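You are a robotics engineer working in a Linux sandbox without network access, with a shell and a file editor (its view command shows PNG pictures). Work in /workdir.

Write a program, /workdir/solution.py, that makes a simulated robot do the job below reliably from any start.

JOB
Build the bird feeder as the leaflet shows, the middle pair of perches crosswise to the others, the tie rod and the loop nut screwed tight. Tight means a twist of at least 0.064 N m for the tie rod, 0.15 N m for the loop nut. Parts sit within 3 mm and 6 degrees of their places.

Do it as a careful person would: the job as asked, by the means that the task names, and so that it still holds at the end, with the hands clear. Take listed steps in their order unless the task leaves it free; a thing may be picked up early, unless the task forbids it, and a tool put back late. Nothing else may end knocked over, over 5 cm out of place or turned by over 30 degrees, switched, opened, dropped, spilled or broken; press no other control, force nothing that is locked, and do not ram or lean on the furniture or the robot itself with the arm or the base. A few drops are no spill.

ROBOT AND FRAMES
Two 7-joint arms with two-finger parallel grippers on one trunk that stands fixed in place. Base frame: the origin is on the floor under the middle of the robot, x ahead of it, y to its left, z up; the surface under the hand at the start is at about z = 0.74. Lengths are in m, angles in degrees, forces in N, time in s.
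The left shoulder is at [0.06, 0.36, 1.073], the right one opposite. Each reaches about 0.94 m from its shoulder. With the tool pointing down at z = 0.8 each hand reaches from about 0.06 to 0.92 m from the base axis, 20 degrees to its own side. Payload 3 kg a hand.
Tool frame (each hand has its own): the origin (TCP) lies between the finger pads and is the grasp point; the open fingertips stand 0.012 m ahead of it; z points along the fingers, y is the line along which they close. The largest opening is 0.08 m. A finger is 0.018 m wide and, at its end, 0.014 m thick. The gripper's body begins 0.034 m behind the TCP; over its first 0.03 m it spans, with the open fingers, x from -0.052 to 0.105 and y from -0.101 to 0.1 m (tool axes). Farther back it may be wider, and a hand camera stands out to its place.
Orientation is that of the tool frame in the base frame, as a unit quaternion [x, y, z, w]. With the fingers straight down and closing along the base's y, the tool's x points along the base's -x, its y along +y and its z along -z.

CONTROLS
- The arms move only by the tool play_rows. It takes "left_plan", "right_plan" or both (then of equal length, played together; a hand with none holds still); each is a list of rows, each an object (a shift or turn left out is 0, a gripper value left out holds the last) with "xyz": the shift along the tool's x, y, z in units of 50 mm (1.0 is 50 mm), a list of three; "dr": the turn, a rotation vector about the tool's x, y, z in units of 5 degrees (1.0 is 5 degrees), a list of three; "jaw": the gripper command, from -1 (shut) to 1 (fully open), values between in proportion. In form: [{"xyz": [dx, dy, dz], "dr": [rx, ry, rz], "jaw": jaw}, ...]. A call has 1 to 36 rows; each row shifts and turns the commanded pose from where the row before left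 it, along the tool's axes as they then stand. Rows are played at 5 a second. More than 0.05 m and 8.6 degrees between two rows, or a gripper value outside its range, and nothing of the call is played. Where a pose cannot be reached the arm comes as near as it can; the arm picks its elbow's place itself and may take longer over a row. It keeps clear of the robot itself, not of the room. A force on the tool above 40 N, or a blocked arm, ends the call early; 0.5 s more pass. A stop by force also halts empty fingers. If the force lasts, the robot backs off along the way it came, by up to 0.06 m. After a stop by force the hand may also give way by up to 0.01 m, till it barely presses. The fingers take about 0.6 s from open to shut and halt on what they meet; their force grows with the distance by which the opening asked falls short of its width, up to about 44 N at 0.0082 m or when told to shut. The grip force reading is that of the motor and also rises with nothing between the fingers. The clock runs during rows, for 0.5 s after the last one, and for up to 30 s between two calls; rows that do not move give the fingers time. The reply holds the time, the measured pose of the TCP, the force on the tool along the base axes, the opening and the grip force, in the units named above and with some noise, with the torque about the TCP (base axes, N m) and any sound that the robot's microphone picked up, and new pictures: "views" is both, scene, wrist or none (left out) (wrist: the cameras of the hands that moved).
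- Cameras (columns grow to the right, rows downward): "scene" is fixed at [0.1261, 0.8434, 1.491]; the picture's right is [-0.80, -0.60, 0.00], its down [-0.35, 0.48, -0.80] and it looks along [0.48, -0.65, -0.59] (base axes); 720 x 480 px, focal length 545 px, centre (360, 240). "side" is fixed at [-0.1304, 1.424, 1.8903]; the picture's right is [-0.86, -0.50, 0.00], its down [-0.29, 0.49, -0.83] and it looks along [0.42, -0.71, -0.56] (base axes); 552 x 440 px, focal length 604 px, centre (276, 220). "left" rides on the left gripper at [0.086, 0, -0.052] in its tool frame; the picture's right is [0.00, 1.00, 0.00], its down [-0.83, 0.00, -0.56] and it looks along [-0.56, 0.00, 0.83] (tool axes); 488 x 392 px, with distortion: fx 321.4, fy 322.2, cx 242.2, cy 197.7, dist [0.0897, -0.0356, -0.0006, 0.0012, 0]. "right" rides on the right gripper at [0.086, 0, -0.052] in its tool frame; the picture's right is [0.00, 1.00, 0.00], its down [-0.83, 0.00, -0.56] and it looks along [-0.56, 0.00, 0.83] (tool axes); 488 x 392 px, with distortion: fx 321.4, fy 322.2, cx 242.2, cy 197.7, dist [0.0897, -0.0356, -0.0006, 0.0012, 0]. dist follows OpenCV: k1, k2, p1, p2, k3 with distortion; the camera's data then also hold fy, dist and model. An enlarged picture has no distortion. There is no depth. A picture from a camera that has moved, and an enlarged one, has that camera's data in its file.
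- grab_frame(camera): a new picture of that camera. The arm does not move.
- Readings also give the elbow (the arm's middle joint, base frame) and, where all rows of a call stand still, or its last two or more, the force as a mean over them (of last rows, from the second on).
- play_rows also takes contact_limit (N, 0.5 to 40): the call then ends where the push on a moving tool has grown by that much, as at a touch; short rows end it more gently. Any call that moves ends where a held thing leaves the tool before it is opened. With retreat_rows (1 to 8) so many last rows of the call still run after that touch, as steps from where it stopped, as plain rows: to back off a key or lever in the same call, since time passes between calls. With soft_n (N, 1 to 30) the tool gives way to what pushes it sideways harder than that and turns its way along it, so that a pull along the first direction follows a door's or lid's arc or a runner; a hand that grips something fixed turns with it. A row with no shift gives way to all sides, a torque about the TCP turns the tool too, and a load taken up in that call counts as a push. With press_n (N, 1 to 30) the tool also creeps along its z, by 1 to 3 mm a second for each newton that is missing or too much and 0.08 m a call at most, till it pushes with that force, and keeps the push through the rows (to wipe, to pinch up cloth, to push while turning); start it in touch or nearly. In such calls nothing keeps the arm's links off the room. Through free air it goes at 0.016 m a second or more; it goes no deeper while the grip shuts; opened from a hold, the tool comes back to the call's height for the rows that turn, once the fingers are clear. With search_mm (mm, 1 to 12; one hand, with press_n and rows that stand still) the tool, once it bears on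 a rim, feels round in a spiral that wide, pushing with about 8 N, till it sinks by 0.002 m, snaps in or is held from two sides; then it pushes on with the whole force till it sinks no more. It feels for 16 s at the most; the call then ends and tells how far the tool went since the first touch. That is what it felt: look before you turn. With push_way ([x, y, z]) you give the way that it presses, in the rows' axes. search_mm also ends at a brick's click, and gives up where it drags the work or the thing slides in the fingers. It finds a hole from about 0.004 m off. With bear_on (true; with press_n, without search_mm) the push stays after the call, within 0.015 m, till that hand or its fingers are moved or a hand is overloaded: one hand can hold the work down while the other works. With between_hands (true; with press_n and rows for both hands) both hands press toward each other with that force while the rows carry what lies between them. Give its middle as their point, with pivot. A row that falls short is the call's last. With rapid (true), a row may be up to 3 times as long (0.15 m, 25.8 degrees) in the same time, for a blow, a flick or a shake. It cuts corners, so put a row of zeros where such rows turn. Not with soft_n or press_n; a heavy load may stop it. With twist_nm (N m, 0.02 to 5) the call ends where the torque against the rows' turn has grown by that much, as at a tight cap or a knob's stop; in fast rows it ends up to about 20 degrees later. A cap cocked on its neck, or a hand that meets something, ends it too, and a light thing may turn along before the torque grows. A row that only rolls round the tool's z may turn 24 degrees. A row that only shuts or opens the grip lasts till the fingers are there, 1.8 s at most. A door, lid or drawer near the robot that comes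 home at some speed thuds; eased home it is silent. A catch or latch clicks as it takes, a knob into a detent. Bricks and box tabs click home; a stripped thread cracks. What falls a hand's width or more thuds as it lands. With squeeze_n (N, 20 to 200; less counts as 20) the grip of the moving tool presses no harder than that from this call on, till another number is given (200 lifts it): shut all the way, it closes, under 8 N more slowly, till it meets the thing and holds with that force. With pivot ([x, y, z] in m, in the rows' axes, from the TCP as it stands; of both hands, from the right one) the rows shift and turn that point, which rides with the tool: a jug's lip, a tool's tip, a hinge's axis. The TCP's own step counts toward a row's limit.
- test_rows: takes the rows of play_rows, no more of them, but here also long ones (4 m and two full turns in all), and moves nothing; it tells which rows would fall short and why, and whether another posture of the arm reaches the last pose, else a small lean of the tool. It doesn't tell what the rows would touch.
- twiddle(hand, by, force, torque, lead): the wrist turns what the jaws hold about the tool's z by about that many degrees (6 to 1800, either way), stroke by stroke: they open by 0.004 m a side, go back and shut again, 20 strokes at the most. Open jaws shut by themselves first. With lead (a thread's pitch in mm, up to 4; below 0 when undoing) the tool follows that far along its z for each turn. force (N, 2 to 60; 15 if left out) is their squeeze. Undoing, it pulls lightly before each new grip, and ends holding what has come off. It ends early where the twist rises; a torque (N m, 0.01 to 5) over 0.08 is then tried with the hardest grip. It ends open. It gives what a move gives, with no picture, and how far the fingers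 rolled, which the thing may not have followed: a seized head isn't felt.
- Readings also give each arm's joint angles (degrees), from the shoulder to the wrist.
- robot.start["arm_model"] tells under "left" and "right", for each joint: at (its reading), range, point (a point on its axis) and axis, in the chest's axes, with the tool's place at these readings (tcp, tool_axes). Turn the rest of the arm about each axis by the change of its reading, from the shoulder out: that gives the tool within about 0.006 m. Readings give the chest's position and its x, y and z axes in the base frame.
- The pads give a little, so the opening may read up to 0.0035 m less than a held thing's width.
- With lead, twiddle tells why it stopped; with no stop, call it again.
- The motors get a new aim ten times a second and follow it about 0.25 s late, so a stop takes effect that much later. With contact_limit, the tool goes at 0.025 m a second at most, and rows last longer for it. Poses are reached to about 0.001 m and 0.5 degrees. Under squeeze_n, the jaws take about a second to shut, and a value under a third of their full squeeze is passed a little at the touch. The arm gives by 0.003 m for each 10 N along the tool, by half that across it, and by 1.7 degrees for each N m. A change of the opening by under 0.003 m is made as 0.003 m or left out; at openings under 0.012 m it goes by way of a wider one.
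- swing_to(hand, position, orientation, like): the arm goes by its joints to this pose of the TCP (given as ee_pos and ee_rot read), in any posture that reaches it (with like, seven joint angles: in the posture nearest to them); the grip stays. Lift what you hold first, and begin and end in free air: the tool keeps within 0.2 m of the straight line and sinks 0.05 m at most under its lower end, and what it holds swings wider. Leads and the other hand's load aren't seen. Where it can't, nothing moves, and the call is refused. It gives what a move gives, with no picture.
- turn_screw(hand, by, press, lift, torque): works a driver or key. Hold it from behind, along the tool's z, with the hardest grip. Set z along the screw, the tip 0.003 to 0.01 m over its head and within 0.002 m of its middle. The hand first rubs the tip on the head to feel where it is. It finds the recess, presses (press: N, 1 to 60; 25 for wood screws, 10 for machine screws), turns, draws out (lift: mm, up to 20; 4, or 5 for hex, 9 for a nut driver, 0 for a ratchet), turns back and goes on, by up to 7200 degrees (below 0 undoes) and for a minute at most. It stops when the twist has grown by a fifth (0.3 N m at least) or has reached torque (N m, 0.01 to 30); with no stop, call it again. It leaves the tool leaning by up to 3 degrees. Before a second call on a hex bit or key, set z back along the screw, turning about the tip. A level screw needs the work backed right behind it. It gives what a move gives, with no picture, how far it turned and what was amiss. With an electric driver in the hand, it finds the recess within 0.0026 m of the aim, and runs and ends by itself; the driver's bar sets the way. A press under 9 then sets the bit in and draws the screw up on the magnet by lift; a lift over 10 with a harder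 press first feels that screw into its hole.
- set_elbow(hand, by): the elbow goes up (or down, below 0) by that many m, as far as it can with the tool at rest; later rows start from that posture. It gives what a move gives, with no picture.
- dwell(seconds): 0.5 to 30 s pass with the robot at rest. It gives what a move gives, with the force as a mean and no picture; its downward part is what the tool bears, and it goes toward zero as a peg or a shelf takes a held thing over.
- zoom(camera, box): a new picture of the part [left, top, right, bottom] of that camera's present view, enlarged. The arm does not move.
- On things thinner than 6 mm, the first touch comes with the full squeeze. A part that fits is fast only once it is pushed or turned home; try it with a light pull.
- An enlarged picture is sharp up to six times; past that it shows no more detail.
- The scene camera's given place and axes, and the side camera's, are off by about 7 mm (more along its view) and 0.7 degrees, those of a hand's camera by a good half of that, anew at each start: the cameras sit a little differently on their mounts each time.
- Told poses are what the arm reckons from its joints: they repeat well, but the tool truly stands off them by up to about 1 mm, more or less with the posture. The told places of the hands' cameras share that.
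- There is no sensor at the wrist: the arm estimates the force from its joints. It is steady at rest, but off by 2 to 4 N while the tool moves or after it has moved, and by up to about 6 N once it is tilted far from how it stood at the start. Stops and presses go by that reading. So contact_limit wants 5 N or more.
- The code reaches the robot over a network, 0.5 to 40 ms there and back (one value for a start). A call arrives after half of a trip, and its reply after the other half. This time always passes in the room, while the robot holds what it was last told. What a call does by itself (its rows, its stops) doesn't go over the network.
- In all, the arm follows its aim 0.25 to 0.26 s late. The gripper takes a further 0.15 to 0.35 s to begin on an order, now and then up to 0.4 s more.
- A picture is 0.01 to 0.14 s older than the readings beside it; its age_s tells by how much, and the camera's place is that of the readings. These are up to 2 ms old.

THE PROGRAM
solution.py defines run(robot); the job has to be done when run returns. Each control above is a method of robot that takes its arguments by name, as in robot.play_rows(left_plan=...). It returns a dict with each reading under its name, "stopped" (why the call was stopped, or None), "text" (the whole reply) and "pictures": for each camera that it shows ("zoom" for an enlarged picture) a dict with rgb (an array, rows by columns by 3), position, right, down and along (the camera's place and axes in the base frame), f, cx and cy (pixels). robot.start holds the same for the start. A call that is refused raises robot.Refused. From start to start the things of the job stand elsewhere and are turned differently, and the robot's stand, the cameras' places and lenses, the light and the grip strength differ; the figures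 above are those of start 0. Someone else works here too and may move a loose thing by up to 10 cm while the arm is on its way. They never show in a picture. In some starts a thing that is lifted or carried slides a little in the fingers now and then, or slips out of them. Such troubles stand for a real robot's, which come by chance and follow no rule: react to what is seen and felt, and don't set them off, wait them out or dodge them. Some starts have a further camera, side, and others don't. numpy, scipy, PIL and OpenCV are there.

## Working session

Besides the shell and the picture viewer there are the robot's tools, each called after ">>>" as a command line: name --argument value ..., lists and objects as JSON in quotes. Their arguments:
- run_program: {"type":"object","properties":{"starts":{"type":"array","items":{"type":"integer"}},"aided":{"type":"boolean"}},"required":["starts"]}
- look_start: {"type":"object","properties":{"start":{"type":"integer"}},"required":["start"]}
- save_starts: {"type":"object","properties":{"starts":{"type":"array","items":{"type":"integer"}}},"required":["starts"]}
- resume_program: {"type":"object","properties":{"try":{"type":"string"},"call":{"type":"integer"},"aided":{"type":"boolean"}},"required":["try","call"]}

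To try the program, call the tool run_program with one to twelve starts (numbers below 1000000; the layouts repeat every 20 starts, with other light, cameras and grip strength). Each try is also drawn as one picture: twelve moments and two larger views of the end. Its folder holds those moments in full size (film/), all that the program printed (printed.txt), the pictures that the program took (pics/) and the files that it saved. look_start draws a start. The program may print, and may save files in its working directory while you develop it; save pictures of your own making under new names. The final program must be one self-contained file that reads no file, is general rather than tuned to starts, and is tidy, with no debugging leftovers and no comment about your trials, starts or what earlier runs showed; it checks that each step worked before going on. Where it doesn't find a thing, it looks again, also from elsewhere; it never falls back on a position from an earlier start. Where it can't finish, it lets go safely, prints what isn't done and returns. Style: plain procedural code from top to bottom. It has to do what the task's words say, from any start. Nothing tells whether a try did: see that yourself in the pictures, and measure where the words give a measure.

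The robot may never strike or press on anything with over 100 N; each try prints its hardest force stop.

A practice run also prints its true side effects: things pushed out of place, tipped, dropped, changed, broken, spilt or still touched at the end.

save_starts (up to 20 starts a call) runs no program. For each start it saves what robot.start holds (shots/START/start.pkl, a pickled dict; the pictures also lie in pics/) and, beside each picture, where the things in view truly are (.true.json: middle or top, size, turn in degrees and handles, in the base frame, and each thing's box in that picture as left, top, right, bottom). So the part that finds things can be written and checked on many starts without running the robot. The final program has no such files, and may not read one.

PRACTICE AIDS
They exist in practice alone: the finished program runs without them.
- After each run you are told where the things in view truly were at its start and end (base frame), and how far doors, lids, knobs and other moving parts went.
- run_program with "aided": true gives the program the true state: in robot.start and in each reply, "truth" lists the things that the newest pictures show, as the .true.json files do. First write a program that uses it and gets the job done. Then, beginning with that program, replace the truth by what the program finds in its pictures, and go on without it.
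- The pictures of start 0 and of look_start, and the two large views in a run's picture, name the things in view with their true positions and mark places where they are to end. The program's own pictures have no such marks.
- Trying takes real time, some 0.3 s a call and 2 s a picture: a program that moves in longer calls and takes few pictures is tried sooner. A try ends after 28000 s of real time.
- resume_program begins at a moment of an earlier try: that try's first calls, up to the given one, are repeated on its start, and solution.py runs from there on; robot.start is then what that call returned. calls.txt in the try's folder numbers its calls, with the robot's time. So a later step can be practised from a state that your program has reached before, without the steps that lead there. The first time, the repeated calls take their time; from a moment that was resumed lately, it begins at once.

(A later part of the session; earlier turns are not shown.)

```bash
cd /workdir && cat src/42_arms.py src/45_moves.py
```

```text
# ---------------------------------------------------------------- the arms' kinematics and their room to move

FAR = 0.025         # clearances are counted up to this
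RANDOM = np.random.default_rng(0)
BALL = unit(RANDOM.normal(size=(70, 3)))


def set_up_arms(start):
    chest = pose(start["chest position"], Rotation.from_matrix(np.array(start["chest axes"]).T).as_matrix())
    for hand in HANDS:
        model = start["arm_model"][hand]
        limits = np.radians(model["range"]) + np.radians([5, -5])
        limits[5, 0] = max(limits[5, 0], 0.0)
        STATE["arm", hand] = {
            "at": np.radians(model["at"]), "limits": limits, "points": apply(chest, model["point"]),
            "axes": unit(np.array(model["axis"]) @ chest[:3, :3].T),
            "tool": chest @ pose(model["tcp"], Rotation.from_matrix(np.array(model["tool_axes"]).T).as_matrix())}


def chain(hand, postures):
    """For each posture the tool's pose, and each joint's axis and a point on it."""
    arm = STATE["arm", hand]
    frames = np.tile(np.eye(4), (len(postures), 1, 1))
    axes, points = np.zeros((2, len(postures), 7, 3))
    for k, (axis, point) in enumerate(zip(arm["axes"], arm["points"])):
        axes[:, k], points[:, k] = frames[:, :3, :3] @ axis, frames[:, :3, :3] @ point + frames[:, :3, 3]
        angle, cross = (postures[:, k] - arm["at"][k])[:, None, None], np.cross(np.eye(3), axis)
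        step = np.tile(np.eye(4), (len(postures), 1, 1))
        step[:, :3, :3] += np.sin(angle) * cross + (1 - np.cos(angle)) * (cross @ cross)
        step[:, :3, 3] = point - step[:, :3, :3] @ point
        frames = frames @ step
    return frames @ arm["tool"], axes, points


def strain(hand, postures):
    """How near each joint is to the ends of its range, from -1 to 1."""
    limits = STATE["arm", hand]["limits"]
    return (postures - limits.mean(1)) / (np.ptp(limits, axis=1) / 2)


def awkwardness(hand, postures):
    relative = strain(hand, postures)
    return np.sum(relative ** 6, -1) + 0.6 * relative[..., 2] ** 2 + 0.6 * relative[..., 0] ** 2


def solve(hand, targets, seeds, easing=0):
    """Postures near the seeds that reach the targets, eased away from the joints' ends, and which of them do."""
    postures, limits = np.array(seeds), STATE["arm", hand]["limits"]
    for count in range(easing + 14):
        tools, axes, points = chain(hand, postures)
        error = np.hstack([targets[:, :3, 3] - tools[:, :3, 3],
                           0.3 * rotation_vector(targets[:, :3, :3] @ tools[:, :3, :3].transpose(0, 2, 1))])
        reached = np.abs(error).max(1) < 2e-4
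        if count >= easing and reached.all():
            break
        motion = np.concatenate([np.cross(axes, tools[:, None, :3, 3] - points), 0.3 * axes], 2)
        relative = strain(hand, postures)
        pull = -(0.5 * relative ** 5 + [0.1, 0, 0.1, 0, 0.03, 0, 0] * relative) * (count < easing)
        free = motion * np.where(np.abs(relative) > 0.999, 0.1, 1.0)[..., None]
        wanted = error - np.einsum("nji,nj->ni", motion, pull)
        step = pull + (free @ np.linalg.solve(motion.transpose(0, 2, 1) @ free + 1e-4 * np.eye(6), wanted[..., None]))[..., 0]
        step *= np.minimum(1, 0.5 / np.maximum(np.abs(step).max(1, keepdims=True), 1e-9))
        postures = np.clip(postures + step, *limits.T)
    return postures, reached


def arm_balls(hand, postures):
    """The middles and radii of balls that hold the arm's links."""
    tools, axes, points = chain(hand, postures)
    wrist, across, flange = points[:, 4], axes[:, 5], -tools[:, :3, 2]
    forearm = axes[:, 4] * np.sign(np.sum(axes[:, 4] * (points[:, 3] - wrist), 1, keepdims=True))
    middles = [(points[:, 1] + points[:, 2]) / 2, points[:, 2], points[:, 3], points[:, 6] + 0.06 * flange,
               points[:, 6] + 0.12 * flange, wrist + 0.06 * across, wrist - 0.06 * across,
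               wrist + 0.11 * forearm + 0.05 * across, wrist + 0.11 * forearm - 0.05 * across,
               *(wrist + length * forearm for length in (0, 0.2, 0.28, 0.36))]
    return np.stack(middles, 1), np.array([0.08, 0.08, 0.08, 0.05, 0.05] + [0.06] * 5 + [0.07] * 3)


def cloud_of(things):
    return np.concatenate([np.zeros((1, 3))] + [apply(t["pose"], SHAPES[t["kind"]]["cloud"]) for t in things])


def arm_cloud(hand, posture, opening):
    middles, radii = arm_balls(hand, posture[None])
    return np.concatenate([(middles[0, :, None] + radii[:, None, None] * BALL).reshape(-1, 3),
                           apply(chain(hand, posture[None])[0][0], box_points(hand_boxes(opening)))])


def surroundings(*without, extra=None):
    """A search tree of the points on all the things but these and the held ones."""
    things = [t for t in STATE["things"] if not t.get("hand") and not any(t is other for other in without)]
    return cKDTree(cloud_of(things) if extra is None else np.concatenate([cloud_of(things), extra]))


def hand_room(tools, boxes, tree, floor=None):
    """For each pose of the tool, how far its boxes stay from the table, the wall and the tree's points."""
    room = np.full(len(tools), FAR)
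    for place, half in boxes:
        frames = tools @ place
        extent = np.abs(frames[:, :3, :3]) @ half
        room = np.minimum.reduce([room, frames[:, 2, 3] - extent[:, 2] - (floor or STATE["floor"]),
                                  STATE["wall"] - frames[:, 0, 3] - extent[:, 0]])
    for place, half in boxes:
        frames, reach = tools @ place, np.linalg.norm(half) + FAR
        near = (room > 0) & np.isfinite(tree.query(frames[:, :3, 3], distance_upper_bound=reach)[0])
        for k in np.flatnonzero(near):
            points = tree.data[tree.query_ball_point(frames[k, :3, 3], reach + 1e-6, return_sorted=False)]
            outside = np.maximum(np.abs((points - frames[k, :3, 3]) @ frames[k, :3, :3]) - half, 0)
            room[k] = min(room[k], np.sqrt(np.einsum("ij,ij->i", outside, outside).min()))
    return room


def arm_room(hand, postures, tree):
    """For each posture, how far the arm's links stay from the table, the wall, the trunk and the tree's points."""
    middles, radii = arm_balls(hand, postures)
    trunk = np.linalg.norm(np.maximum(np.abs(middles[..., :2]) - (0.11, 0.17), 0), axis=-1)
    nearest = tree.query(middles, distance_upper_bound=radii.max() + FAR)[0]
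    room = np.minimum.reduce([nearest, trunk, middles[..., 2] - min(STATE["floor"], 0.95), STATE["wall"] - middles[..., 0]]) - radii
    return np.minimum(room.min(1), FAR)


def reach_paths(hand, paths, tree):
    """For each path of tool poses the arm's best first posture for going along it, and a cost (inf: no way)."""
    paths = np.array(paths)
    arm = STATE["arm", hand]
    seeds = np.radians([(0, 0, 0, 110, 0, 80, -45), (0, 0, 0, 110, 0, 80, 70), (0, 0, 0, 110, 0, 80, -160),
                        (0, 10, 50, 110, -70, 80, -45), (0, 10, -50, 110, 70, 80, -45),
                        (0, 10, 40, 110, 90, 70, -120), (0, 10, -40, 110, -90, 70, 30)])
    targets = np.repeat(paths, len(seeds), axis=0)
    postures = np.tile(seeds, (len(paths), 1))
    wrist = targets[:, -1, :3, 3] - 0.2 * targets[:, -1, :3, 2] - arm["points"][0]
    postures[:, 0] = arm["axes"][0, 2] * np.arctan2(wrist[:, 1], wrist[:, 0]) - 0.7 * postures[:, 2]
    costs = np.where(np.linalg.norm(wrist, axis=1) < 0.82, 0.0, np.inf)
    for k in reversed(range(paths.shape[1])):
        live = np.flatnonzero(np.isfinite(costs))
        if len(live):
            postures[live], reached = solve(hand, targets[live, k], postures[live], 26 * (k == paths.shape[1] - 1))
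            room = arm_room(hand, postures[live], tree)
            cost = awkwardness(hand, postures[live]) + (1 - room / FAR)
            costs[live] = np.maximum(costs[live], np.where(reached & (room > 0), cost, np.inf))
    best = np.arange(len(paths)) * len(seeds) + costs.reshape(len(paths), -1).argmin(1)
    return postures[best], costs[best]


def workable(hand, paths, boxes, tree, margin=0.003, most=60):
    """The paths along which the hand keeps a margin and the arm can go, as (cost, number, first posture)."""
    paths = np.array(paths)
    room = np.full(len(paths), FAR)
    for k in reversed(range(paths.shape[1])):
        live = room >= margin
        room[live] = np.minimum(room[live], hand_room(paths[live, k], boxes, tree))
    numbers = np.flatnonzero(room >= margin)
    if len(numbers) > most:
        numbers = numbers[np.linspace(0, len(numbers) - 1, most).astype(int)]
    if not len(numbers):
        return []
    postures, costs = reach_paths(hand, paths[numbers], tree)
    costs += 0.004 / (room[numbers] + 0.001)
    return [(costs[k], numbers[k], postures[k]) for k in np.argsort(costs) if np.isfinite(costs[k])]


def swing_is_clear(hand, first, last, boxes, tree):
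    """Whether the straight way by the joints keeps clear, or at least as clear as its ends are."""
    shares = np.linspace(0, 1, 6 + int(np.abs(last - first).max() / 0.035))
    postures = first + shares[:, None] * (last - first)
    tools = chain(hand, postures)[0]
    line = tools[0, :3, 3] + shares[:, None] * (tools[-1, :3, 3] - tools[0, :3, 3])
    if (np.linalg.norm(tools[:, :3, 3] - line, axis=1).max() > 0.17
            or tools[:, 2, 3].min() < tools[[0, -1], 2, 3].min() - 0.04):
        return False
    gone = np.cumsum(np.r_[0, np.linalg.norm(np.diff(tools[:, :3, 3], axis=0), axis=1)])
    for measure, wanted in ((lambda: arm_room(hand, postures, tree), 0.01), (lambda: hand_room(tools, boxes, tree), 0.02)):
        room = measure()
        least = np.minimum(room[0] + 0.15 * gone, room[-1] + 0.15 * (gone[-1] - gone)) - 0.001
        if np.any(room < np.minimum(least, wanted)):
            return False
    return True


def find_route(hand, first, last, boxes, tree):
    """The postures of a clear route of few swings from one posture to another, or None."""
    if swing_is_clear(hand, first, last, boxes, tree):
        return [last]
    nodes, verdicts = [first, last], {(0, 1): False}
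    for count in (0, 10, 24):
        ends = np.array([first, last, (first + last) / 2])
        tools = chain(hand, ends)[0]
        home = unit((STATE["arm", hand]["points"][0] - tools[:, :3, 3]) * (1, 1, 0))
        picks = [(k, rise * UP + back * home[k]) for k in range(3)
                 for rise, back in ((0.08, 0), (0.2, 0), (0.33, 0), (0.1, 0.12), (0.28, 0.12))]
        if count:
            picks = [(k % 3, RANDOM.uniform((-0.2, -0.2, 0), (0.1, 0.2, 0.4))) for k in range(count)]
        postures, reached = solve(hand, np.array([shift(*offset) @ tools[k] for k, offset in picks]),
                                  [ends[k] for k, _ in picks], 5)
        if count:
            postures, reached = np.vstack([postures, STATE["home", hand]]), np.append(reached, True)
        reached &= (arm_room(hand, postures, tree) > 0.01) & (hand_room(chain(hand, postures)[0], boxes, tree) > 0.015)
        nodes += list(postures[reached])
        lengths = np.abs(np.array(nodes)[:, None] - np.array(nodes)).max(2) + 0.8
        for _ in range(60):
            for pair, clear in verdicts.items():
                if not clear:
                    lengths[pair] = lengths[pair[::-1]] = 0
            before = dijkstra(lengths, indices=1, return_predecessors=True)[1]
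            if before[0] < 0:
                break
            route = [0]
            while route[-1] != 1:
                route.append(before[route[-1]])
            for a, b in zip(route, route[1:]):
                pair = (min(a, b), max(a, b))
                if pair not in verdicts:
                    verdicts[pair] = swing_is_clear(hand, nodes[a], nodes[b], boxes, tree)
                if not verdicts[pair]:
                    break
            else:
                return [nodes[k] for k in route[1:]]
    return None


# ---------------------------------------------------------------- moving the robot

class Hitch(Exception):
    """A step didn't work; the step is tried again from a new look."""


def other(hand):
    return HANDS[hand == "left"]


def tool_pose(hand):
    return pose(STATE["now"][hand + "_ee_pos"], Rotation.from_quat(STATE["now"][hand + "_ee_rot"]).as_matrix())


def posture(hand):
    return np.radians(STATE["now"][hand + "_joint angles"])


def gap(hand):
    return STATE["now"][hand + "_finger_gap"]


def held_by(hand):
    return next((thing for thing in STATE["things"] if thing.get("hand") == hand), None)


def note(reply):
    """Keeps a reply's readings, and the places of the things in the hands."""
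    STATE["now"] = reply
    for thing in filter(None, map(held_by, HANDS)):
        thing["pose"] = tool_pose(thing["hand"]) @ thing["hold"]
    return reply


def play(robot, hand, rows, **options):
    try:
        return note(robot.play_rows(**{hand + "_plan": rows}, **options))
    except robot.Refused as refusal:
        raise Hitch(f"a move was refused: {refusal}")


def check_grip(hand):
    """Raises a hitch if the thing that the hand held has left it."""
    thing = held_by(hand)
    if thing and gap(hand) < max(0.5 * thing["width"] - 0.001, thing["width"] - 0.012):
        forget(thing)
        STATE["dropped"] = thing
        raise Hitch(f"the {thing['kind']} has slipped out of the fingers")


def set_opening(robot, hand, opening):
    if abs(gap(hand) - opening) > 0.002:
        play(robot, hand, [{"jaw": float(opening / 0.04 - 1)}])


def shut(robot, hand, squeeze):
    play(robot, hand, [{"jaw": -1.0}], squeeze_n=squeeze)


def glide(robot, hand, target, pace=0.02, **options):
    """Moves the tool straight to a pose, by pace (m) a row; tells whether it got there."""
    start = tool_pose(hand)
    distance, angle = difference(start, target)
    count = int(max(distance / pace, angle / min(7.0, 500 * pace))) + 1
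    poses = [between(start, target, k / count) for k in range(count + 1)]
    steps = [inverse(a) @ b for a, b in zip(poses, poses[1:])]
    rows = [{"xyz": (step[:3, 3] / 0.05).tolist(), "dr": (np.degrees(rotation_vector(step[:3, :3])) / 5).tolist()}
            for step in steps]
    for first in range(0, count, 36):
        reply = play(robot, hand, rows[first:first + 36], **options)
        check_grip(hand)
        if reply["stopped"]:
            return False
    distance, angle = difference(tool_pose(hand), target)
    return distance < 0.004 and angle < 2.5


def feel_to(robot, hand, target, pace=0.004, limit=9.0):
    """Glides slowly, and stops at a touch."""
    return glide(robot, hand, target, pace, contact_limit=limit)


def settle(robot, hand, target, within=0.00025):
    """Takes up what is left of the way to a pose."""
    for _ in range(3):
        distance, angle = difference(tool_pose(hand), target)
        if distance < within and angle < 1000 * within:
            break
        glide(robot, hand, target, 0.004)


def swing(robot, hand, joints, target):
    try:
        reply = note(robot.swing_to(hand=hand, position=target[:3, 3].tolist(), like=np.degrees(joints).tolist(),
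                                    orientation=Rotation.from_matrix(target[:3, :3]).as_quat().tolist()))
    except robot.Refused as refusal:
        raise Hitch(f"a swing was refused: {refusal}")
    check_grip(hand)
    if difference(tool_pose(hand), target)[0] > 0.01:
        raise Hitch(f"a swing fell short: {reply['stopped']}")


def swing_there(robot, hand, goal):
    thing = held_by(hand)
    boxes = hand_boxes(gap(hand)) + ([part_box(thing["kind"], thing["hold"])] if thing else [])
    extra = [arm_cloud(other(hand), posture(other(hand)), gap(other(hand))), cloud_of(filter(None, [held_by(other(hand))]))]
    route = find_route(hand, posture(hand), goal, boxes, surroundings(extra=np.concatenate(extra)))
    if route is None:
        raise Hitch(f"the {hand} arm finds no clear way")
    for stop in route:
        swing(robot, hand, stop, chain(hand, stop[None])[0][0])


def park(robot, hand):
    if np.abs(posture(hand) - STATE["home", hand]).max() > 0.1:
        swing_there(robot, hand, STATE["home", hand])


def travel(robot, hand, goal):
    """Takes an arm to a posture, with the other arm parked."""
    park(robot, other(hand))
    swing_there(robot, hand, goal)


def detour(hand, goal):
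    """A cost for the way from the present posture."""
    return 0.15 * np.abs(goal - posture(hand)).max()
```

```bash
cd /workdir && cat src/80_build.py
```

```text
# ---------------------------------------------------------------- building the feeder

def step(kind, support, *places):
    """A step of the leaflet: a part, the kind of part that it goes on, and its possible places on that."""
    return {"kind": kind, "support": support, "places": places}


PERCH = step("perch", "block", *(half @ shift(38 * MM, 0, 12 * MM) for half in quarters(2)))
TIER = [PERCH, PERCH, step("tube", "block", shift(z=33 * MM))]
CROSSWISE = step("block", "tube", shift(z=45 * MM) @ turn("z", 90))
LEAFLET = [step("rod", "dish", shift(z=ROD_FOOT)), step("cone", "dish", shift(z=20 * MM)),
           step("block", "dish", *(shift(z=15 * MM) @ quarter for quarter in quarters(4)[:2])), *TIER,
           CROSSWISE, *TIER, CROSSWISE, *TIER,
           step("roof", "tube", shift(z=45 * MM)), step("nut", "roof", shift(z=40 * MM))]
# How far over its seat a part first meets what it goes on.
ENTRIES = {"cone": 0.0, "block": 5 * MM, "perch": 11 * MM, "tube": 5 * MM, "roof": 5 * MM, **THREADS}


def last_built(kind):
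    return max((thing for thing in built_things() if thing["kind"] == kind), key=lambda thing: thing["pose"][2, 3])


def open_places(step):
    """The step's places, on its support, that no part has taken yet."""
    taken = [thing["pose"][:3, 3] for thing in built_things() if thing["kind"] == step["kind"]]
    return [place for place in step["places"]
            if all(np.linalg.norm((last_built(step["support"])["pose"] @ place)[:3, 3] - point) > 0.02 for point in taken)]


def upright(place):
    return shift(*place[:3, 3]) @ turn("z", heading(place))


def seat_of(step, place):
    return upright(last_built(step["support"])["pose"]) @ place


def rise_for(kind, place):
    """How far over its seat a part is brought first: clear of its socket, or of the tie rod's top."""
    return 0.05 if kind in ("rod", "perch") else TABLE + ROD_TOP + 0.025 - place[2, 3]


def ways_to_fit(step, hand, grips, margin=0.002):
    def path_to(place, grip):
        path = approach(place, grip)
        return [shift(z=share * rise_for(step["kind"], place)) @ path[-1] for share in (1, 0.6)] + path

    places = open_places(step)
    ways = find_ways(hand, step["kind"], [seat_of(step, place) for place in places], grips, surroundings(), path_to, margin)
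    return [{**way, "seat": inverse(seat_of(step, np.eye(4))) @ way["place"], "label": places[way["number"]]} for way in ways]


def spin(degrees):
    """A clockwise turn about the feeder's axis."""
    middle = last_built("dish")["pose"][:3, 3]
    return shift(*middle) @ turn("z", -degrees) @ shift(*-middle)


def fitting_options(step, hand):
    """For each grip the easiest way to fit a part, and the angle that the feeder has to be turned by first."""
    ways, grips = [], FITTING[step["kind"]]
    for angle in {"rod": (0,), "perch": range(0, 181, 30)}.get(step["kind"], (0, 45)):
        move_things(built_things(), spin(angle))
        ways += [{**way, "angle": angle, "cost": way["cost"] + 1.5 * (angle > 0)} for way in ways_to_fit(step, hand, grips)]
        move_things(built_things(), spin(-angle))
        grips = [grip for grip in grips if not any(way["grip"] is grip and way["cost"] < 1.8 for way in ways)]
    return best_of_each_grip(sorted(ways, key=cost_of))


def locate_feeder(robot):
    """Finds where the feeder stands, in case it was moved; gives two views of it."""
    views, feeder = [], built_things()
    top = max(corners_of([thing for thing in feeder if thing["kind"] != "rod"])[:, 2])
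    for _ in range(2):
        dish = last_built("dish")["pose"]
        point = np.append(dish[:2, 3], top - 0.02)
        hand = look_at(robot, free_hands(point), point, (0.3, 0.38), (0, 15), away_from=views)
        view = photograph(robot, hand)
        motion, share = measure([view], feeder, dish, (5, 5, 0.5, 0.1, 0.1, 4), 12)
        if share < 0.5:
            unknown = covered(view, [thing for thing in STATE["things"] if not thing.get("built") and thing["kind"] != "rack"])
            place = match_outline(view, "dish", dish, unknown, int(0.13 * view["f"] / project(view, point)[1]))[1]
            for yaw in sorted(range(-84, 97, 12), key=abs):
                guess = place @ turn("z", yaw) @ inverse(dish)
                move_things(feeder, guess)
                change, found = measure([view], feeder, guess @ dish, (6, 6, 0.5, 0.1, 0.1, 5), 20)
                move_things(feeder, inverse(guess))
                if found > share + 0.03:
                    motion, share = change @ guess, found
        if share < SEEN:
            raise Hitch("the feeder isn't to be seen")
        move_things(feeder, level(motion @ dish) @ inverse(dish))
        views.append(view)
    return views


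def roll(robot, hand, degrees, pace=24, **options):
    """Turns the tool about its z by pace degrees a row; above 0 is the way that tightens."""
    count = int(np.ceil(abs(degrees) / pace))
    return play(robot, hand, [{"dr": [0, 0, degrees / count / 5]}] * count, **options) if count else STATE["now"]


def room_to_roll(hand, joints=None):
    """How many degrees the wrist can still turn the way that tightens."""
    joints = posture(hand) if joints is None else joints
    tools, axes, _ = chain(hand, joints[None])
    low, high = STATE["arm", hand]["limits"][6]
    return np.degrees(high - joints[6] if axes[0, 6] @ tools[0, :3, 2] > 0 else joints[6] - low)


def with_most_roll(ways):
    """Of the easy ways, the one that leaves the wrist most room to turn."""
    return min(ways, key=lambda way: 0.3 * way["cost"] - room_to_roll(way["hand"], way["posture"]) / 100)


def turn_feeder(robot, degrees):
    """Turns the feeder on the table by its tie rod, the way that tightens the rod."""
    rod, grip = last_built("rod"), FITTING["rod"][0]
    ways = [way for hand in free_hands(rod["pose"][:3, 3]) for way in ways_to_take(rod, hand, [grip])]
    if not ways:
        raise Hitch("no hand reaches the tie rod's top")
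    hand = min(ways, key=cost_of)["hand"]
    set_opening(robot, hand, grip["opening"])
    travel(robot, hand, min(ways, key=cost_of)["posture"])
    roll(robot, hand, min(0, room_to_roll(hand) - degrees - 10))
    sight_feeder(robot, hand, 4)
    path = approach(shift(*rod["pose"][:3, 3]) @ turn("z", heading(tool_pose(hand)) - heading(grip["pose"])), grip)
    STATE["way out", hand] = [path[1], path[0]]
    if not (glide(robot, hand, path[1], 0.012) and feel_to(robot, hand, path[-1])):
        raise Hitch("the hand can't get to the tie rod")
    settle(robot, hand, path[-1], 0.0004)
    shut(robot, hand, 200)
    roll(robot, hand, degrees, 10)
    set_opening(robot, hand, grip["opening"])
    move_things(built_things(), spin(degrees))
    STATE["way out", hand] = [shift(z=0.075) @ tool_pose(hand)]
    way_out(robot, hand)
    sight_feeder(robot, hand, 8)


def sight_feeder(robot, hand, degrees):
    feeder, dish = built_things(), last_built("dish")["pose"]
    motion, share = measure([photograph(robot, hand, corners_of(feeder))], feeder, dish, (3, 3, 0.5, 0.1, 0.1, degrees), 8)
    if share < SEEN:
        raise Hitch("the feeder isn't where it was seen")
    move_things(feeder, level(motion @ dish) @ inverse(dish))


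def fetch(robot, step):
    """Gets a part for a step into a hand that can fit it; gives that hand."""
    kind, fits = step["kind"], None
    for _ in range(12):
        fits = fits or {hand: fitting_options(step, hand) for hand in HANDS}
        fitters = {hand: [way["grip"] for way in ways] for hand, ways in fits.items() if ways}
        if not fitters:
            raise Hitch(f"no hand reaches the place of the {kind}")
        things, plans = find(robot, kind), []
        for thing in things:
            doubt = 0 if thing.get("views") else 1.5 - thing["score"]
            plans += [(way["cost"] + fit["cost"] + doubt, thing, way, fit) for hand in fitters for fit in fits[hand]
                      for way in ways_to_take(thing, hand, [fit["grip"]])[:1]]
        _, thing, way, fit = min(plans, key=lambda plan: plan[0], default=(0, None, None, None))
        thing = thing or max(things, key=lambda thing: bool(thing.get("views")) + thing["score"])
        if not thing.get("views") and not thing.get("standing"):
            look_closely(robot, thing)
        elif way and fit["angle"]:
            turn_feeder(robot, fit["angle"])
            fits = None
        elif way:
            if take(robot, thing, way):
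                return way["hand"]
        else:
            takes = best_of_each_grip(sorted((way for hand in HANDS for way in
                                              ways_to_take(thing, hand, FITTING[kind] + CARRYING[kind])), key=cost_of))
            takes.sort(key=cost_of)
            if not takes:
                thing["score"], thing["views"] = 0.0, []
                raise Hitch(f"no hand can get at the {kind}")
            relay = plan_relay(thing, takes, fitters)
            first = relay[0] if relay else plan_handover(thing, takes, fitters)
            if take(robot, thing, first or takes[0]):
                if first and not relay:
                    hand_over(robot, first["hand"], fitters[other(first["hand"])])
                    return other(first["hand"])
                put_down(robot, thing["hand"], relay[1] if relay else ())
    raise Hitch(f"no {kind} can be had in a grip that fits")


def line_up(robot, thing, place, height, pace=0.008):
    """Brings a held part over a place."""
    glide(robot, thing["hand"], shift(z=height) @ place @ inverse(thing["hold"]), pace)


def descend(robot, thing, place, heights):
    """Lowers a held part through some heights (mm) over a place, steering its foot; tells if it met nothing."""
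    hand = thing["hand"]
    for height in heights:
        error = place[:3, 3] + height * MM * UP - thing["pose"][:3, 3]
        if not feel_to(robot, hand, shift(*error) @ tool_pose(hand), 0.002, 8.0):
            return False
    return True


def sight_rod_top(robot, thing):
    """Looks past the held part at the tie rod's top, and gives the place of that."""
    hand, rod = thing["hand"], last_built("rod")
    corners = corners_of([rod])
    top, choices = corners[corners[:, 2] > TABLE + ROD_TOP - 0.02], []
    for offset in [(0, 0, 0)] + [way[:3, 0] * size for way in quarters(8) for size in (0.02, 0.035, 0.05, 0.065, 0.08)]:
        view = view_from(hand, shift(*offset) @ tool_pose(hand))
        screens = np.concatenate([view["screens"], triangles_of([thing]) + offset])
        if inside(view, project(view, top)[0], 15).all() and not hidden(view, top, screens).any():
            slant = np.linalg.norm(unit(top.mean(0) - view["pose"][:3, 3])[:2])
            choices.append((np.linalg.norm(offset) + 0.2 * slant * (thing["kind"] not in ("block", "tube")), offset))
    glide(robot, hand, shift(*min(choices, key=lambda choice: choice[0], default=(0, (0, 0, 0)))[1]) @ tool_pose(hand), 0.012)
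    view = photograph(robot, hand, np.concatenate([top, corners_of([thing])]))
    measure_hold([view], thing)
    tip = shift(*apply(rod["pose"], (0, 0, ROD_TOP - ROD_FOOT)))
    motion, share = measure([photograph(robot, hand, top)], [rod], tip, (3, 3, 0.4, 0.3, 0.3, 0.01), 8)
    if share < SEEN:
        raise Hitch("the tie rod isn't where it was seen")
    return (motion @ tip)[:3, 3]


def sight_seat(robot, thing, step, seat):
    """Measures a held part and what it is to go on in one picture; gives the part's place."""
    support = last_built(step["support"])
    corners = corners_of([thing, support])
    views = [photograph(robot, thing["hand"], corners[np.linalg.norm(corners - thing["pose"][:3, 3], axis=1) < 0.09])]
    measure_hold(views + ([photograph(robot, thing["hand"])] if thing["kind"] == "rod" else []), thing)
    motion, share = measure(views, [support], support["pose"], (2, 2, 0.8, 0.3, 0.3, 2), 6)
    if share < SEEN:
        raise Hitch(f"the {support['kind']} isn't where it was seen")
    move_things(built_things(), upright(motion @ support["pose"]) @ inverse(support["pose"]))
    return seat_of(step, seat)


def thread_on(robot, thing, place):
    """Lowers a held part over the tie rod's top; the cone and the roof fit closely there."""
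    kind, top = thing["kind"], place.copy()
    top[:2, 3] = sight_rod_top(robot, thing)[:2]
    top[2, 3] = TABLE + ROD_TOP - 5 * MM * (kind == "roof")
    line_up(robot, thing, top, 0.018)
    STATE["way out", thing["hand"]] = [shift(z=0.01) @ tool_pose(thing["hand"])]
    if kind in ("cone", "roof"):
        for offset in [np.eye(4)] + [quarter @ shift(0.8 * MM) @ inverse(quarter) for quarter in quarters(4)]:
            if descend(robot, thing, offset @ top, (12, 7, 3, 0, -4, -9, -12, -14, -17, -22)):
                break
            line_up(robot, thing, top, 0.018)
        else:
            raise Hitch(f"the {kind} doesn't go over the tie rod")
    return top


def set_down(robot, thing, step, way):
    """Lines a held part up with what it goes on, lowers it into its seat and lets go."""
    hand, kind = thing["hand"], thing["kind"]
    place, entry = seat_of(step, way["seat"]), ENTRIES[kind] / MM
    if not glide(robot, hand, shift(z=(entry + 14) * MM) @ place @ inverse(thing["hold"]), 0.01, contact_limit=12):
        raise Hitch(f"the {kind} has met something on its way down")
    for _ in range(3 * (kind not in ("cone", "roof"))):
        place = sight_seat(robot, thing, step, way["seat"])
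        distance, angle = difference(shift(z=(entry + 14) * MM) @ place, thing["pose"])
        line_up(robot, thing, place, (entry + 12) * MM)
        if distance < 0.002 and angle < 2:
            break
    descend(robot, thing, place, (entry + 8, entry + 5, entry + 2.5, entry + 0.5, max(entry - 3, 1), 1))
    if thing["pose"][2, 3] - place[2, 3] > 0.003:
        raise Hitch(f"the {kind} doesn't go into its seat")
    release(robot, hand)
    STATE["way out", hand] = approach(tool_pose(hand), {"pose": np.eye(4)})[1::-1]
    way_out(robot, hand)
    thing["pose"] = seat_of(step, way["label"])


def is_seated(views, thing, step, label):
    """Measures a part at its place, and what it stands on; tells whether it sits as it should."""
    support = last_built(step["support"])
    motion, share = measure(views, [support], support["pose"], (1, 1, 1, 2, 2, 1), 4)
    if share > 0.45 and difference(motion @ support["pose"], support["pose"])[1] > 3.5:
        raise Hitch(f"the {support['kind']} under the {thing['kind']} sits askew")
    round_part = len(SYMMETRIES[thing["kind"]]) > 8
    motion, share = measure(views, [thing], thing["pose"], (1.5, 1.5, 3, 3, 3, 0.01 if round_part else 3), 7)
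    move_things([thing], motion)
    distance, angle = difference(thing["pose"], seat_of(step, label))
    return share > SEEN and distance < 0.0025 and angle < 4


def start_thread(robot, thing, step, way):
    """Sets a held part on the mouth of its thread and gives it its first turn; gives its place."""
    hand, kind = thing["hand"], thing["kind"]
    place, entry = seat_of(step, way["seat"]), THREADS[kind] / MM
    for _ in range(4):
        if kind == "nut":
            place[:2, 3] = thread_on(robot, thing, place)[:2, 3]
        else:
            line_up(robot, thing, place, (entry + 12) * MM)
            place = sight_seat(robot, thing, step, way["seat"])
        descend(robot, thing, place, entry + np.array([9, 6, 4, 2, 0.5, -1.5, -3.5, -5.5, -7.5, -10]))
        play(robot, hand, [{}] * 4, press_n=PRESS)
        height = tool_pose(hand)[2, 3]
        turned = stroke(robot, thing, 330, 12)
        if height - tool_pose(hand)[2, 3] > 0.5 * PITCH * turned / 360:
            return place, turned
        way_out(robot, hand)
        STATE["way out", hand] = [tool_pose(hand)]
        wind_back(robot, hand, tool_pose(hand), turned)
    raise Hitch(f"the {kind}'s thread doesn't catch")


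PRESS = 10


def stroke(robot, thing, degrees, pace):
    """Turns a gripped part the way that tightens, pressing on it; gives how far the wrist went."""
    hand = thing["hand"]
    room = room_to_roll(hand)
    roll(robot, hand, min(degrees, room + 5), pace, press_n=PRESS)
    check_grip(hand)
    return room - room_to_roll(hand)


def wind_back(robot, hand, target, degrees):
    """Rolls the wrist back by some degrees, and sets the tool upright at the target's position."""
    seed = posture(hand)
    tools, axes, _ = chain(hand, seed[None])
    seed[6] -= np.radians(degrees) * np.sign(axes[0, 6] @ tools[0, :3, 2])
    target = shift(*target[:3, 3]) @ tool(heading(tool_pose(hand)) + degrees - 180)
    swing(robot, hand, solve(hand, target[None], [seed])[0][0], target)


def screw_home(robot, thing, place, turned):
    """Screws a part on, stroke by stroke, till the twist shows that it is tight."""
    hand, kind, grip = thing["hand"], thing["kind"], thing["grip"]
    whole = THREADS[kind] / PITCH * 360
    release(robot, hand)
    while turned < whole + 720:
        back = 180 if kind == "nut" else 325 - room_to_roll(hand)
        back += 180 * (kind == "nut" and room_to_roll(hand) < -20)
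        wind_back(robot, hand, shift(z=max(whole - turned, 0) / 360 * PITCH) @ place @ grip["pose"], back)
        grasp(robot, hand, thing, grip)
        turned += stroke(robot, thing, 192 if kind == "nut" else 330, 20)
        twisting = STATE["now"][hand + "_wrist_torque"][2]
        release(robot, hand)
        log("stroke", round(turned), tool_pose(hand)[:3, 3], twisting, STATE["now"][hand + "_wrist_torque"][2])
    STATE["way out", hand] = [shift(z=0.075) @ tool_pose(hand)]
    way_out(robot, hand)


def fit(robot, step):
    """Fetches a step's part, unless a hand has it, and builds it in."""
    kind = step["kind"]
    hand = next(filter(held_by, HANDS), None) or fetch(robot, step)
    thing = held_by(hand)
    measure_hold([photograph(robot, hand, corners_of([thing]))], thing)
    ways = ways_to_fit(step, hand, [present_grip(thing)], 0.0005)
    if not ways:
        put_down(robot, hand)
        raise Hitch(f"the {kind} can't be fitted as it was held")
    way = with_most_roll(ways) if kind in THREADS else ways[0]
    travel(robot, hand, way["posture"])
    STATE["way out", hand] = [tool_pose(hand)]
    if kind in THREADS:
        screw_home(robot, thing, *start_thread(robot, thing, step, way))
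        thing["pose"] = seat_of(step, way["label"]) if kind == "rod" else upright(thing["pose"])
    else:
        if kind != "perch":
            thread_on(robot, thing, way["place"])
        set_down(robot, thing, step, way)
    if not is_seated([photograph(robot, hand, corners_of([thing]))], thing, step, way["label"]):
        raise Hitch(f"the {kind} doesn't sit right")
    thing.update(built=True, pose=upright(thing["pose"]))
```

```bash
cd /workdir && cat src/70_handle.py tail.py e1.py
```

```text
# ---------------------------------------------------------------- taking parts, putting them down, handing them over

def approach(place, grip):
    """The tool's poses on the way to a grip, from where it takes a last look."""
    end = place @ grip["pose"]
    return [shift(z=0.055) @ end @ shift(z=-0.03), shift(z=0.04) @ end, shift(z=0.02) @ end, end]


def find_ways(hand, kind, places, grips, tree, path_to=approach, margin=0.003):
    """The ways in which a hand can have a part at one of some places in one of some grips, the easiest first."""
    ways = []
    for opening in sorted({grip["opening"] for grip in grips}):
        options = [{"hand": hand, "grip": grip, "number": number, "place": place @ symmetry}
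                   for grip in grips if grip["opening"] == opening
                   for number, place in enumerate(places) for symmetry in SYMMETRIES[kind]]
        paths = [path_to(option["place"], option["grip"]) for option in options]
        for cost, k, first in workable(hand, paths, hand_boxes(opening), tree, margin) if paths else ():
            ways.append({**options[k], "cost": cost, "posture": first})
    return sorted(ways, key=cost_of)


def cost_of(way):
    return way["cost"]


def best_of_each_grip(ways):
    return list({id(way["grip"]): way for way in ways[::-1]}.values())


def ways_to_take(thing, hand, grips):
    return find_ways(hand, thing["kind"], [thing["pose"]], grips, surroundings(), margin=0.002)


def present_grip(thing):
    return {**thing["grip"], "pose": inverse(thing["hold"])}


def sharpen(robot, hand, thing):
    """Measures a loose part from where the hand is about to take it."""
    view = photograph(robot, hand, corners_of([thing]))
    frame = shift(*middle_of(thing["kind"], thing["pose"]))
    spreads = [(4, 4, 1.2, 1, 1, 4), (6, 6, 6, 7, 7, 7)]
    if thing.get("standing"):
        frame, spreads = thing["pose"], [(2, 2, 0.3, 1, 1, 0.01)]
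    fits = [measure(thing.get("views", []) + [view], [thing], frame, spread, 10) for spread in spreads]
    motion, share = fits[-1] if fits[-1][1] > fits[0][1] + 0.06 else fits[0]
    move_things([thing], motion)
    if min(share, measure([view], [thing], frame, [0.01] * 6, 0)[1]) < SEEN:
        raise Hitch(f"the {thing['kind']} isn't where it was seen")


def measure_hold(views, thing):
    """Finds how a part sits in the fingers, which it may have slid in."""
    frame = tool_pose(thing["hand"])
    thing["pose"] = frame @ thing["first hold"]
    swing = np.degrees(0.003 / SHAPES[thing["kind"]]["radius"])
    motion, share = measure(views, [thing], frame, (1.5, 0.5, 1.5, 0.5, min(swing, 3), 0.7), 4)
    if share < 0.6 or difference(motion @ frame, frame)[0] > 0.003:
        wide = measure(views, [thing], frame, (5, 1, 5, 2, min(4 * swing, 10), 3), 14)
        if wide[1] > share + 0.05:
            motion, share = wide
            thing["first hold"] = inverse(frame) @ motion @ thing["pose"]
    if share >= SEEN:
        thing["hold"] = inverse(frame) @ motion @ thing["pose"]
    thing["pose"] = frame @ thing["hold"]
    if share < SEEN:
        raise Hitch(f"the {thing['kind']} doesn't sit in the fingers as it should")


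def grasp(robot, hand, thing, grip):
    shut(robot, hand, 36)
    if not -0.005 < gap(hand) - grip["width"] < 0.003 or gap(hand) < 0.0015:
        set_opening(robot, hand, grip["opening"])
        raise Hitch(f"the fingers have missed the {thing['kind']}")
    thing.update(hand=hand, grip=grip, width=gap(hand), standing=False, views=[])
    thing["hold"] = thing["first hold"] = inverse(grip["pose"])
    note(STATE["now"])


def release(robot, hand):
    thing = held_by(hand)
    thing["hand"] = None
    set_opening(robot, hand, thing["grip"]["opening"])


def way_out(robot, hand):
    """Takes a hand back along the way by which it came in among the things."""
    while STATE.get(("way out", hand)):
        glide(robot, hand, STATE["way out", hand].pop(0), 0.008)


def reach_for(robot, thing, way):
    """Brings the open fingers round a part; gives False if a last look calls for another way."""
    hand, grip = way["hand"], way["grip"]
    thing["pose"] = way["place"]
    set_opening(robot, hand, grip["opening"])
    travel(robot, hand, way["posture"])
    sharpen(robot, hand, thing)
    path = approach(thing["pose"], grip)
    if hand_room(np.array(path), hand_boxes(grip["opening"]), surroundings()).min() < 0.0005:
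        return False
    STATE["way out", hand] = [path[1], path[0]]
    if not (glide(robot, hand, path[1], 0.012) and feel_to(robot, hand, path[-1])):
        raise Hitch(f"the hand can't get to the {thing['kind']}")
    settle(robot, hand, path[-1], 0.0007)
    return True


def take(robot, thing, way, rise=0.08):
    if not reach_for(robot, thing, way):
        return False
    hand = way["hand"]
    grasp(robot, hand, thing, way["grip"])
    STATE["way out", hand] = [shift(z=rise) @ tool_pose(hand)]
    way_out(robot, hand)
    return True


def free_places(thing, near, rests):
    """Poses in which a part could lie on open spots of the table, near a point."""
    kind = thing["kind"]
    grid = np.stack(np.meshgrid(np.arange(0.28, 0.8, 0.02), np.arange(-0.6, 0.6, 0.02)), -1).reshape(-1, 2)
    room = cKDTree(surroundings(thing).data[:, :2]).query(grid)[0] - SHAPES[kind]["radius"]
    merit = np.minimum(room, 0.08) - 0.25 * np.linalg.norm(grid - near[:2], axis=1)
    merit[(room < 0.02) | (STATE["area"].find_simplex(grid) < 0)] = -np.inf
    places = []
    while np.isfinite(merit.max()) and len(places) < 48 * len(rests):
        spot = grid[merit.argmax()]
        merit[np.linalg.norm(grid - spot, axis=1) < 0.07] = -np.inf
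        places += [shift(*spot) @ turned @ shift(*-middle_of(kind, rest)[:2]) @ rest
                   for turned in quarters(8) for rest in rests]
    return places


def put_down(robot, hand, places=()):
    """Lays the held part on the table: at one of some places if it can, else anywhere, best the right way up."""
    thing = held_by(hand)
    kind, near = thing["kind"], tool_pose(hand)[:3, 3]
    try:
        measure_hold([photograph(robot, hand, corners_of([thing]))], thing)
    except Hitch as hitch:
        print("Going by the last look:", hitch)
    ways = []
    for choice in (places, *(free_places(thing, near, [rest]) for rest in RESTS[kind])):
        ways = ways or find_ways(hand, kind, choice, [present_grip(thing)], surroundings(), margin=0.001)
    if not ways:
        raise Hitch(f"there is no way to put the {kind} down")
    travel(robot, hand, ways[0]["posture"])
    path = approach(ways[0]["place"], ways[0]["grip"])
    STATE["way out", hand] = [path[1], path[0]]
    glide(robot, hand, path[2], 0.01)
    feel_to(robot, hand, shift(z=0.001) @ path[-1], 0.003)
    release(robot, hand)
    thing["score"] = 0.5
    way_out(robot, hand)


def plan_relay(thing, takes, fitters):
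    """A way to take a part, and places to lay it on from which a hand can take it to build it in."""
    kind, tree = thing["kind"], surroundings(thing)
    places = free_places(thing, np.array([0.45, 0.0]), RESTS[kind][:1])
    goals = sorted((way for hand, grips in fitters.items() for way in find_ways(hand, kind, places, grips, tree)),
                   key=cost_of)[:10]
    plans = []
    for first in takes[:14]:
        puts = find_ways(first["hand"], kind, [goal["place"] for goal in goals], [first["grip"]], tree)
        if puts:
            plans.append((first["cost"] + puts[0]["cost"], first, [goals[put["number"]]["place"] for put in puts[:3]]))
    return min(plans, key=lambda plan: plan[0])[1:] if plans else None


def backed(place):
    """The tool's poses on its way straight in to a pose."""
    return [place @ shift(z=-back) for back in (0.06, 0.03, 0.0)]


def plan_meeting(kind, giver, given, grips):
    """Where two hands can meet so that the other one gets a part in one of some grips: a cost and their ways."""
    taker, tree = other(giver), surroundings()
    crowd = cKDTree(np.concatenate([apply(given["pose"], box_points(hand_boxes(opening)))
                                    for opening in (given["width"], given["opening"])] + [SHAPES[kind]["cloud"]]))
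    pairs = [(grip, symmetry) for grip in grips for symmetry in SYMMETRIES[kind][::1 + len(SYMMETRIES[kind]) // 9]]
    rooms = [hand_room(np.array(backed(symmetry @ grip["pose"])), hand_boxes(grip["opening"]), crowd, -1.0).min()
             for grip, symmetry in pairs]
    options = []
    for k in np.argsort(rooms)[::-1][:4]:
        grip, symmetry = pairs[k]
        first, second = -given["pose"][:3, 2], -(symmetry @ grip["pose"])[:3, 2]
        apart = unit(first - second) * (1 if giver == "left" else -1)
        both = unit(first + second + 0.02 * np.cross(apart, (0.3, 0.5, 0.8)))
        middle = (given["pose"][:3, 3] + (symmetry @ grip["pose"])[:3, 3]) / 2
        frame = pose(middle, np.column_stack([np.cross(apart, both), apart, both]))
        options += [(grip, symmetry, shift(*spot) @ turn("y", roll) @ inverse(frame), 0.004 / rooms[k] + 3 * (spot[2] - TABLE))
                    for spot in MEETING_SPOTS for roll in (0, -45, -90) if rooms[k] > 0.003]
    if not options:
        return None
    boxes = hand_boxes(given["opening"])
    gives = workable(giver, [backed(place @ given["pose"])[::-1] for _, _, place, _ in options],
                     boxes + [part_box(kind, inverse(given["pose"]))], tree, 0.02)
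    plans = []
    for cost, number, first in gives[:12]:
        grip, symmetry, place, extra = options[number]
        ways = workable(taker, [backed(place @ symmetry @ grip["pose"])], hand_boxes(grip["opening"]), tree, 0.02)
        if ways and arm_room(taker, ways[0][2][None], cKDTree(arm_cloud(giver, first, given["opening"])))[0] > 0.015:
            plans.append({"cost": cost + ways[0][0] + extra, "postures": (first, ways[0][2]), "grip": grip,
                          "symmetry": symmetry})
    return min(plans, key=cost_of, default=None)


MEETING_SPOTS = [(x, y, TABLE + z) for x, z in ((0.42, 0.17), (0.58, 0.17), (0.4, 0.32), (0.56, 0.42))
                 for y in (-0.2, 0.0, 0.2)]


def plan_handover(thing, takes, fitters):
    """A way to take a part from which the other hand can take it over to build it in."""
    plans = []
    for first in takes:
        meeting = plan_meeting(thing["kind"], first["hand"], first["grip"], fitters.get(other(first["hand"]), []))
        if meeting:
            plans.append((first["cost"] + meeting["cost"], first))
        if len(plans) == 4:
            break
    return min(plans, key=lambda plan: plan[0])[1] if plans else None


def hand_over(robot, giver, grips):
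    thing, taker = held_by(giver), other(giver)
    measure_hold([photograph(robot, giver, corners_of([thing]))], thing)
    meeting = plan_meeting(thing["kind"], giver, present_grip(thing), grips)
    if meeting is None:
        raise Hitch(f"the hands can't meet to pass the {thing['kind']}")
    grip, given = meeting["grip"], thing["grip"]
    set_opening(robot, taker, grip["opening"])
    travel(robot, giver, meeting["postures"][0])
    swing_there(robot, taker, meeting["postures"][1])
    views = [photograph(robot, hand, corners_of([thing])) for hand in (giver, taker)]
    views[1]["screens"] = np.concatenate([views[1]["screens"], views[0]["screens"]])
    measure_hold(views[:1], thing)
    motion, share = measure(views[1:], [thing], shift(*middle_of(thing["kind"], thing["pose"])), (2, 2, 2, 1.5, 1.5, 1.5), 6)
    if share < SEEN:
        raise Hitch(f"the {taker} hand doesn't see the {thing['kind']} that it is to take")
    path = backed(motion @ thing["pose"] @ meeting["symmetry"] @ grip["pose"])
    STATE["way out", taker] = path[:1]
    if not (glide(robot, taker, path[1], 0.01) and feel_to(robot, taker, path[2])):
        raise Hitch(f"the {taker} hand can't get to the {thing['kind']}")
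    settle(robot, taker, path[2], 0.0005)
    grasp(robot, taker, thing, grip)
    STATE["way out", taker], STATE["way out", giver] = [], backed(tool_pose(giver))[:1]
    set_opening(robot, giver, given["opening"])
    way_out(robot, giver)
    park(robot, giver)




# ================================================================ development aids (not in the final program)
import pickle as _pickle, time as _time, traceback as _tb, zlib as _zlib, base64 as _b64
np.set_printoptions(precision=4, suppress=True, linewidth=200)
_D = {"n": 0, "calls": 0, "t0": _time.time(), "c0": _time.process_time(), "truth": [], "view": None, "fits": []}
_NAMES = {'feeder dish': 'dish', 'tie rod': 'rod', 'perch': 'perch', 'seed tube': 'tube', 'port block': 'block', 'seed cone': 'cone', 'feeder roof': 'roof', 'loop nut': 'nut'}
def log(*a):
    with open("log.txt", "a") as f: _print(f"[{STATE['now']['time_s']:.0f}s c{_D['calls']} v{_D['n']}]", *a, file=f)
_print = print
def print(*a): log("PRINT", *a)
class _Robot:
    def __init__(self, r): self.r = r; self.start = r.start; self.Refused = r.Refused
    def __getattr__(self, name):
        def call(**kw):
            _D["calls"] += 1
            reply = getattr(self.r, name)(**kw)
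            if reply.get("truth"): _D["truth"] = reply["truth"]["things"] if isinstance(reply["truth"], dict) else reply["truth"]
            text = [l for l in reply["text"].split("\n") if l and not l.startswith(("left_", "right_", "chest", "time_s"))]
            if name != "zoom" and (reply.get("stopped") or any(w in reply["text"] for w in ("reach", "short", "thud", "crack", "click", "sound", "heard"))): log("  !", name, (reply.get("stopped") or "")[:90], " ".join(t for t in text if "joints allow" not in t and t != reply.get("stopped"))[:160])
            return reply
        return call
def _small(v): return {k: (cv2.imencode(".jpg", x, [cv2.IMWRITE_JPEG_QUALITY, 97])[1] if k == "rgb" else x) for k, x in v.items() if k not in ("slopes", "masks")}
def _state(): return {k: ([{a: b for a, b in t.items() if a != "views"} for t in v] if k == "things" else {a: b for a, b in v.items() if a != "pictures"} if k == "now" else v) for k, v in STATE.items() if k != "dropped"}
_photo = photograph
def photograph(robot, hand, points=None):
    v = _photo(robot, hand, points); _D["n"] += 1; v["id"] = _D["n"]
    _pickle.dump({"view": _small(v), "state": _state(), "truth": _D["truth"]}, open(f"v{_D['n']:03d}.pkl", "wb")); return v
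def err(thing):
    m = middle_of(thing["kind"], thing["pose"]); c = [t for t in _D["truth"] if _NAMES.get(t["name"]) == thing["kind"]]
    if not c: return "no truth"
    t = min(c, key=lambda t: np.linalg.norm(m - t["centre"]))
    return f"err {np.round((m - t['centre']) * 1000, 1)} lean {lean_of(thing['pose']):.1f}/{t['tilt']} yaw {heading(thing['pose']):.1f}/{t['yaw']}"
def show_things():
    for t in STATE["things"]: log("   ", t["kind"], middle_of(t["kind"], t["pose"]).round(3), f"lean {lean_of(t['pose']):.0f} yaw {heading(t['pose']):.0f} s {t.get('score', 0):.2f}")
def checkpoint(name):
    _pickle.dump((_state(), _D["calls"], _D["n"]), open(f"cp_{name}.pkl", "wb")); log("checkpoint", name, f"cpu {_time.process_time() - _D['c0']:.0f} real {_time.time() - _D['t0']:.0f}")
def restore(robot, text):
    s, _D["calls"], _D["n"] = _pickle.loads(_zlib.decompress(_b64.b64decode(text))); STATE.clear(); STATE.update(s); note(robot.start)
_measure = measure
def measure(views, things, frame, spread, search):
    m, share = _measure(views, things, frame, spread, search); c = m @ frame
    log("    fit", "+".join(t["kind"] for t in things[:2]), [v.get("id") for v in views], f"{share:.2f}", ((c[:3, 3] - frame[:3, 3]) @ frame[:3, :3] * 1000).round(1), np.degrees(rotation_vector(frame[:3, :3].T @ c[:3, :3])).round(1)); return m, share
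def _wrap(name, after):
    f = globals()[name]
    def g(*a, **k):
        r = f(*a, **k); after(r, *a); return r
    globals()[name] = g
_wrap("sharpen", lambda r, robot, h, t: log("  sharpen", h, t["kind"], err(t)))
_wrap("grasp", lambda r, robot, h, t, g: t["kind"] in THREADS and t["pose"][2, 3] and False or log("  grasp", h, t["kind"], gap(h)))
_wrap("measure_hold", lambda r, v, t: log("  hold", err(t)))
_wrap("sight_seat", lambda r, robot, t, st, seat: log("  support", err(last_built(st["support"]))))
_wrap("sight_rod_top", lambda r, robot, t: log("  rod top", r, "axis", last_built("dish")["pose"][:2, 3]))
_wrap("descend", lambda r, robot, t, p, hs: log("  descend", r, ((t["pose"][:3, 3] - p[:3, 3]) * 1000).round(1), STATE["now"][t["hand"] + "_ft_force"]))
_wrap("is_seated", lambda r, v, t, st, l: log("  seated", r, np.round(difference(t["pose"], seat_of(st, l)), 4), err(t)))
_wrap("look_closely", lambda r, robot, t: log("  looked", t["kind"], [(x["kind"], round(x["score"], 2), err(x)) for x in STATE["things"] if x.get("views")]))
_wrap("turn_feeder", lambda r, robot, d: log("  turned", d, err(last_built("dish"))))
_wrap("put_down", lambda r, robot, h, *p: log("  put down", h))
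def steps(robot, first, last):
    try:
        for n in range(first, last):
            log("STEP", n, LEAFLET[n]["kind"])
            for t in STATE["things"]: t["views"] = []
            fit(robot, LEAFLET[n]); checkpoint(f"s{n + 1}")
    except Exception: print(_tb.format_exc()); checkpoint("fail")
def run(robot):
    robot=_Robot(robot); begin(robot); survey(robot); checkpoint('s0'); steps(robot,0,6)
```

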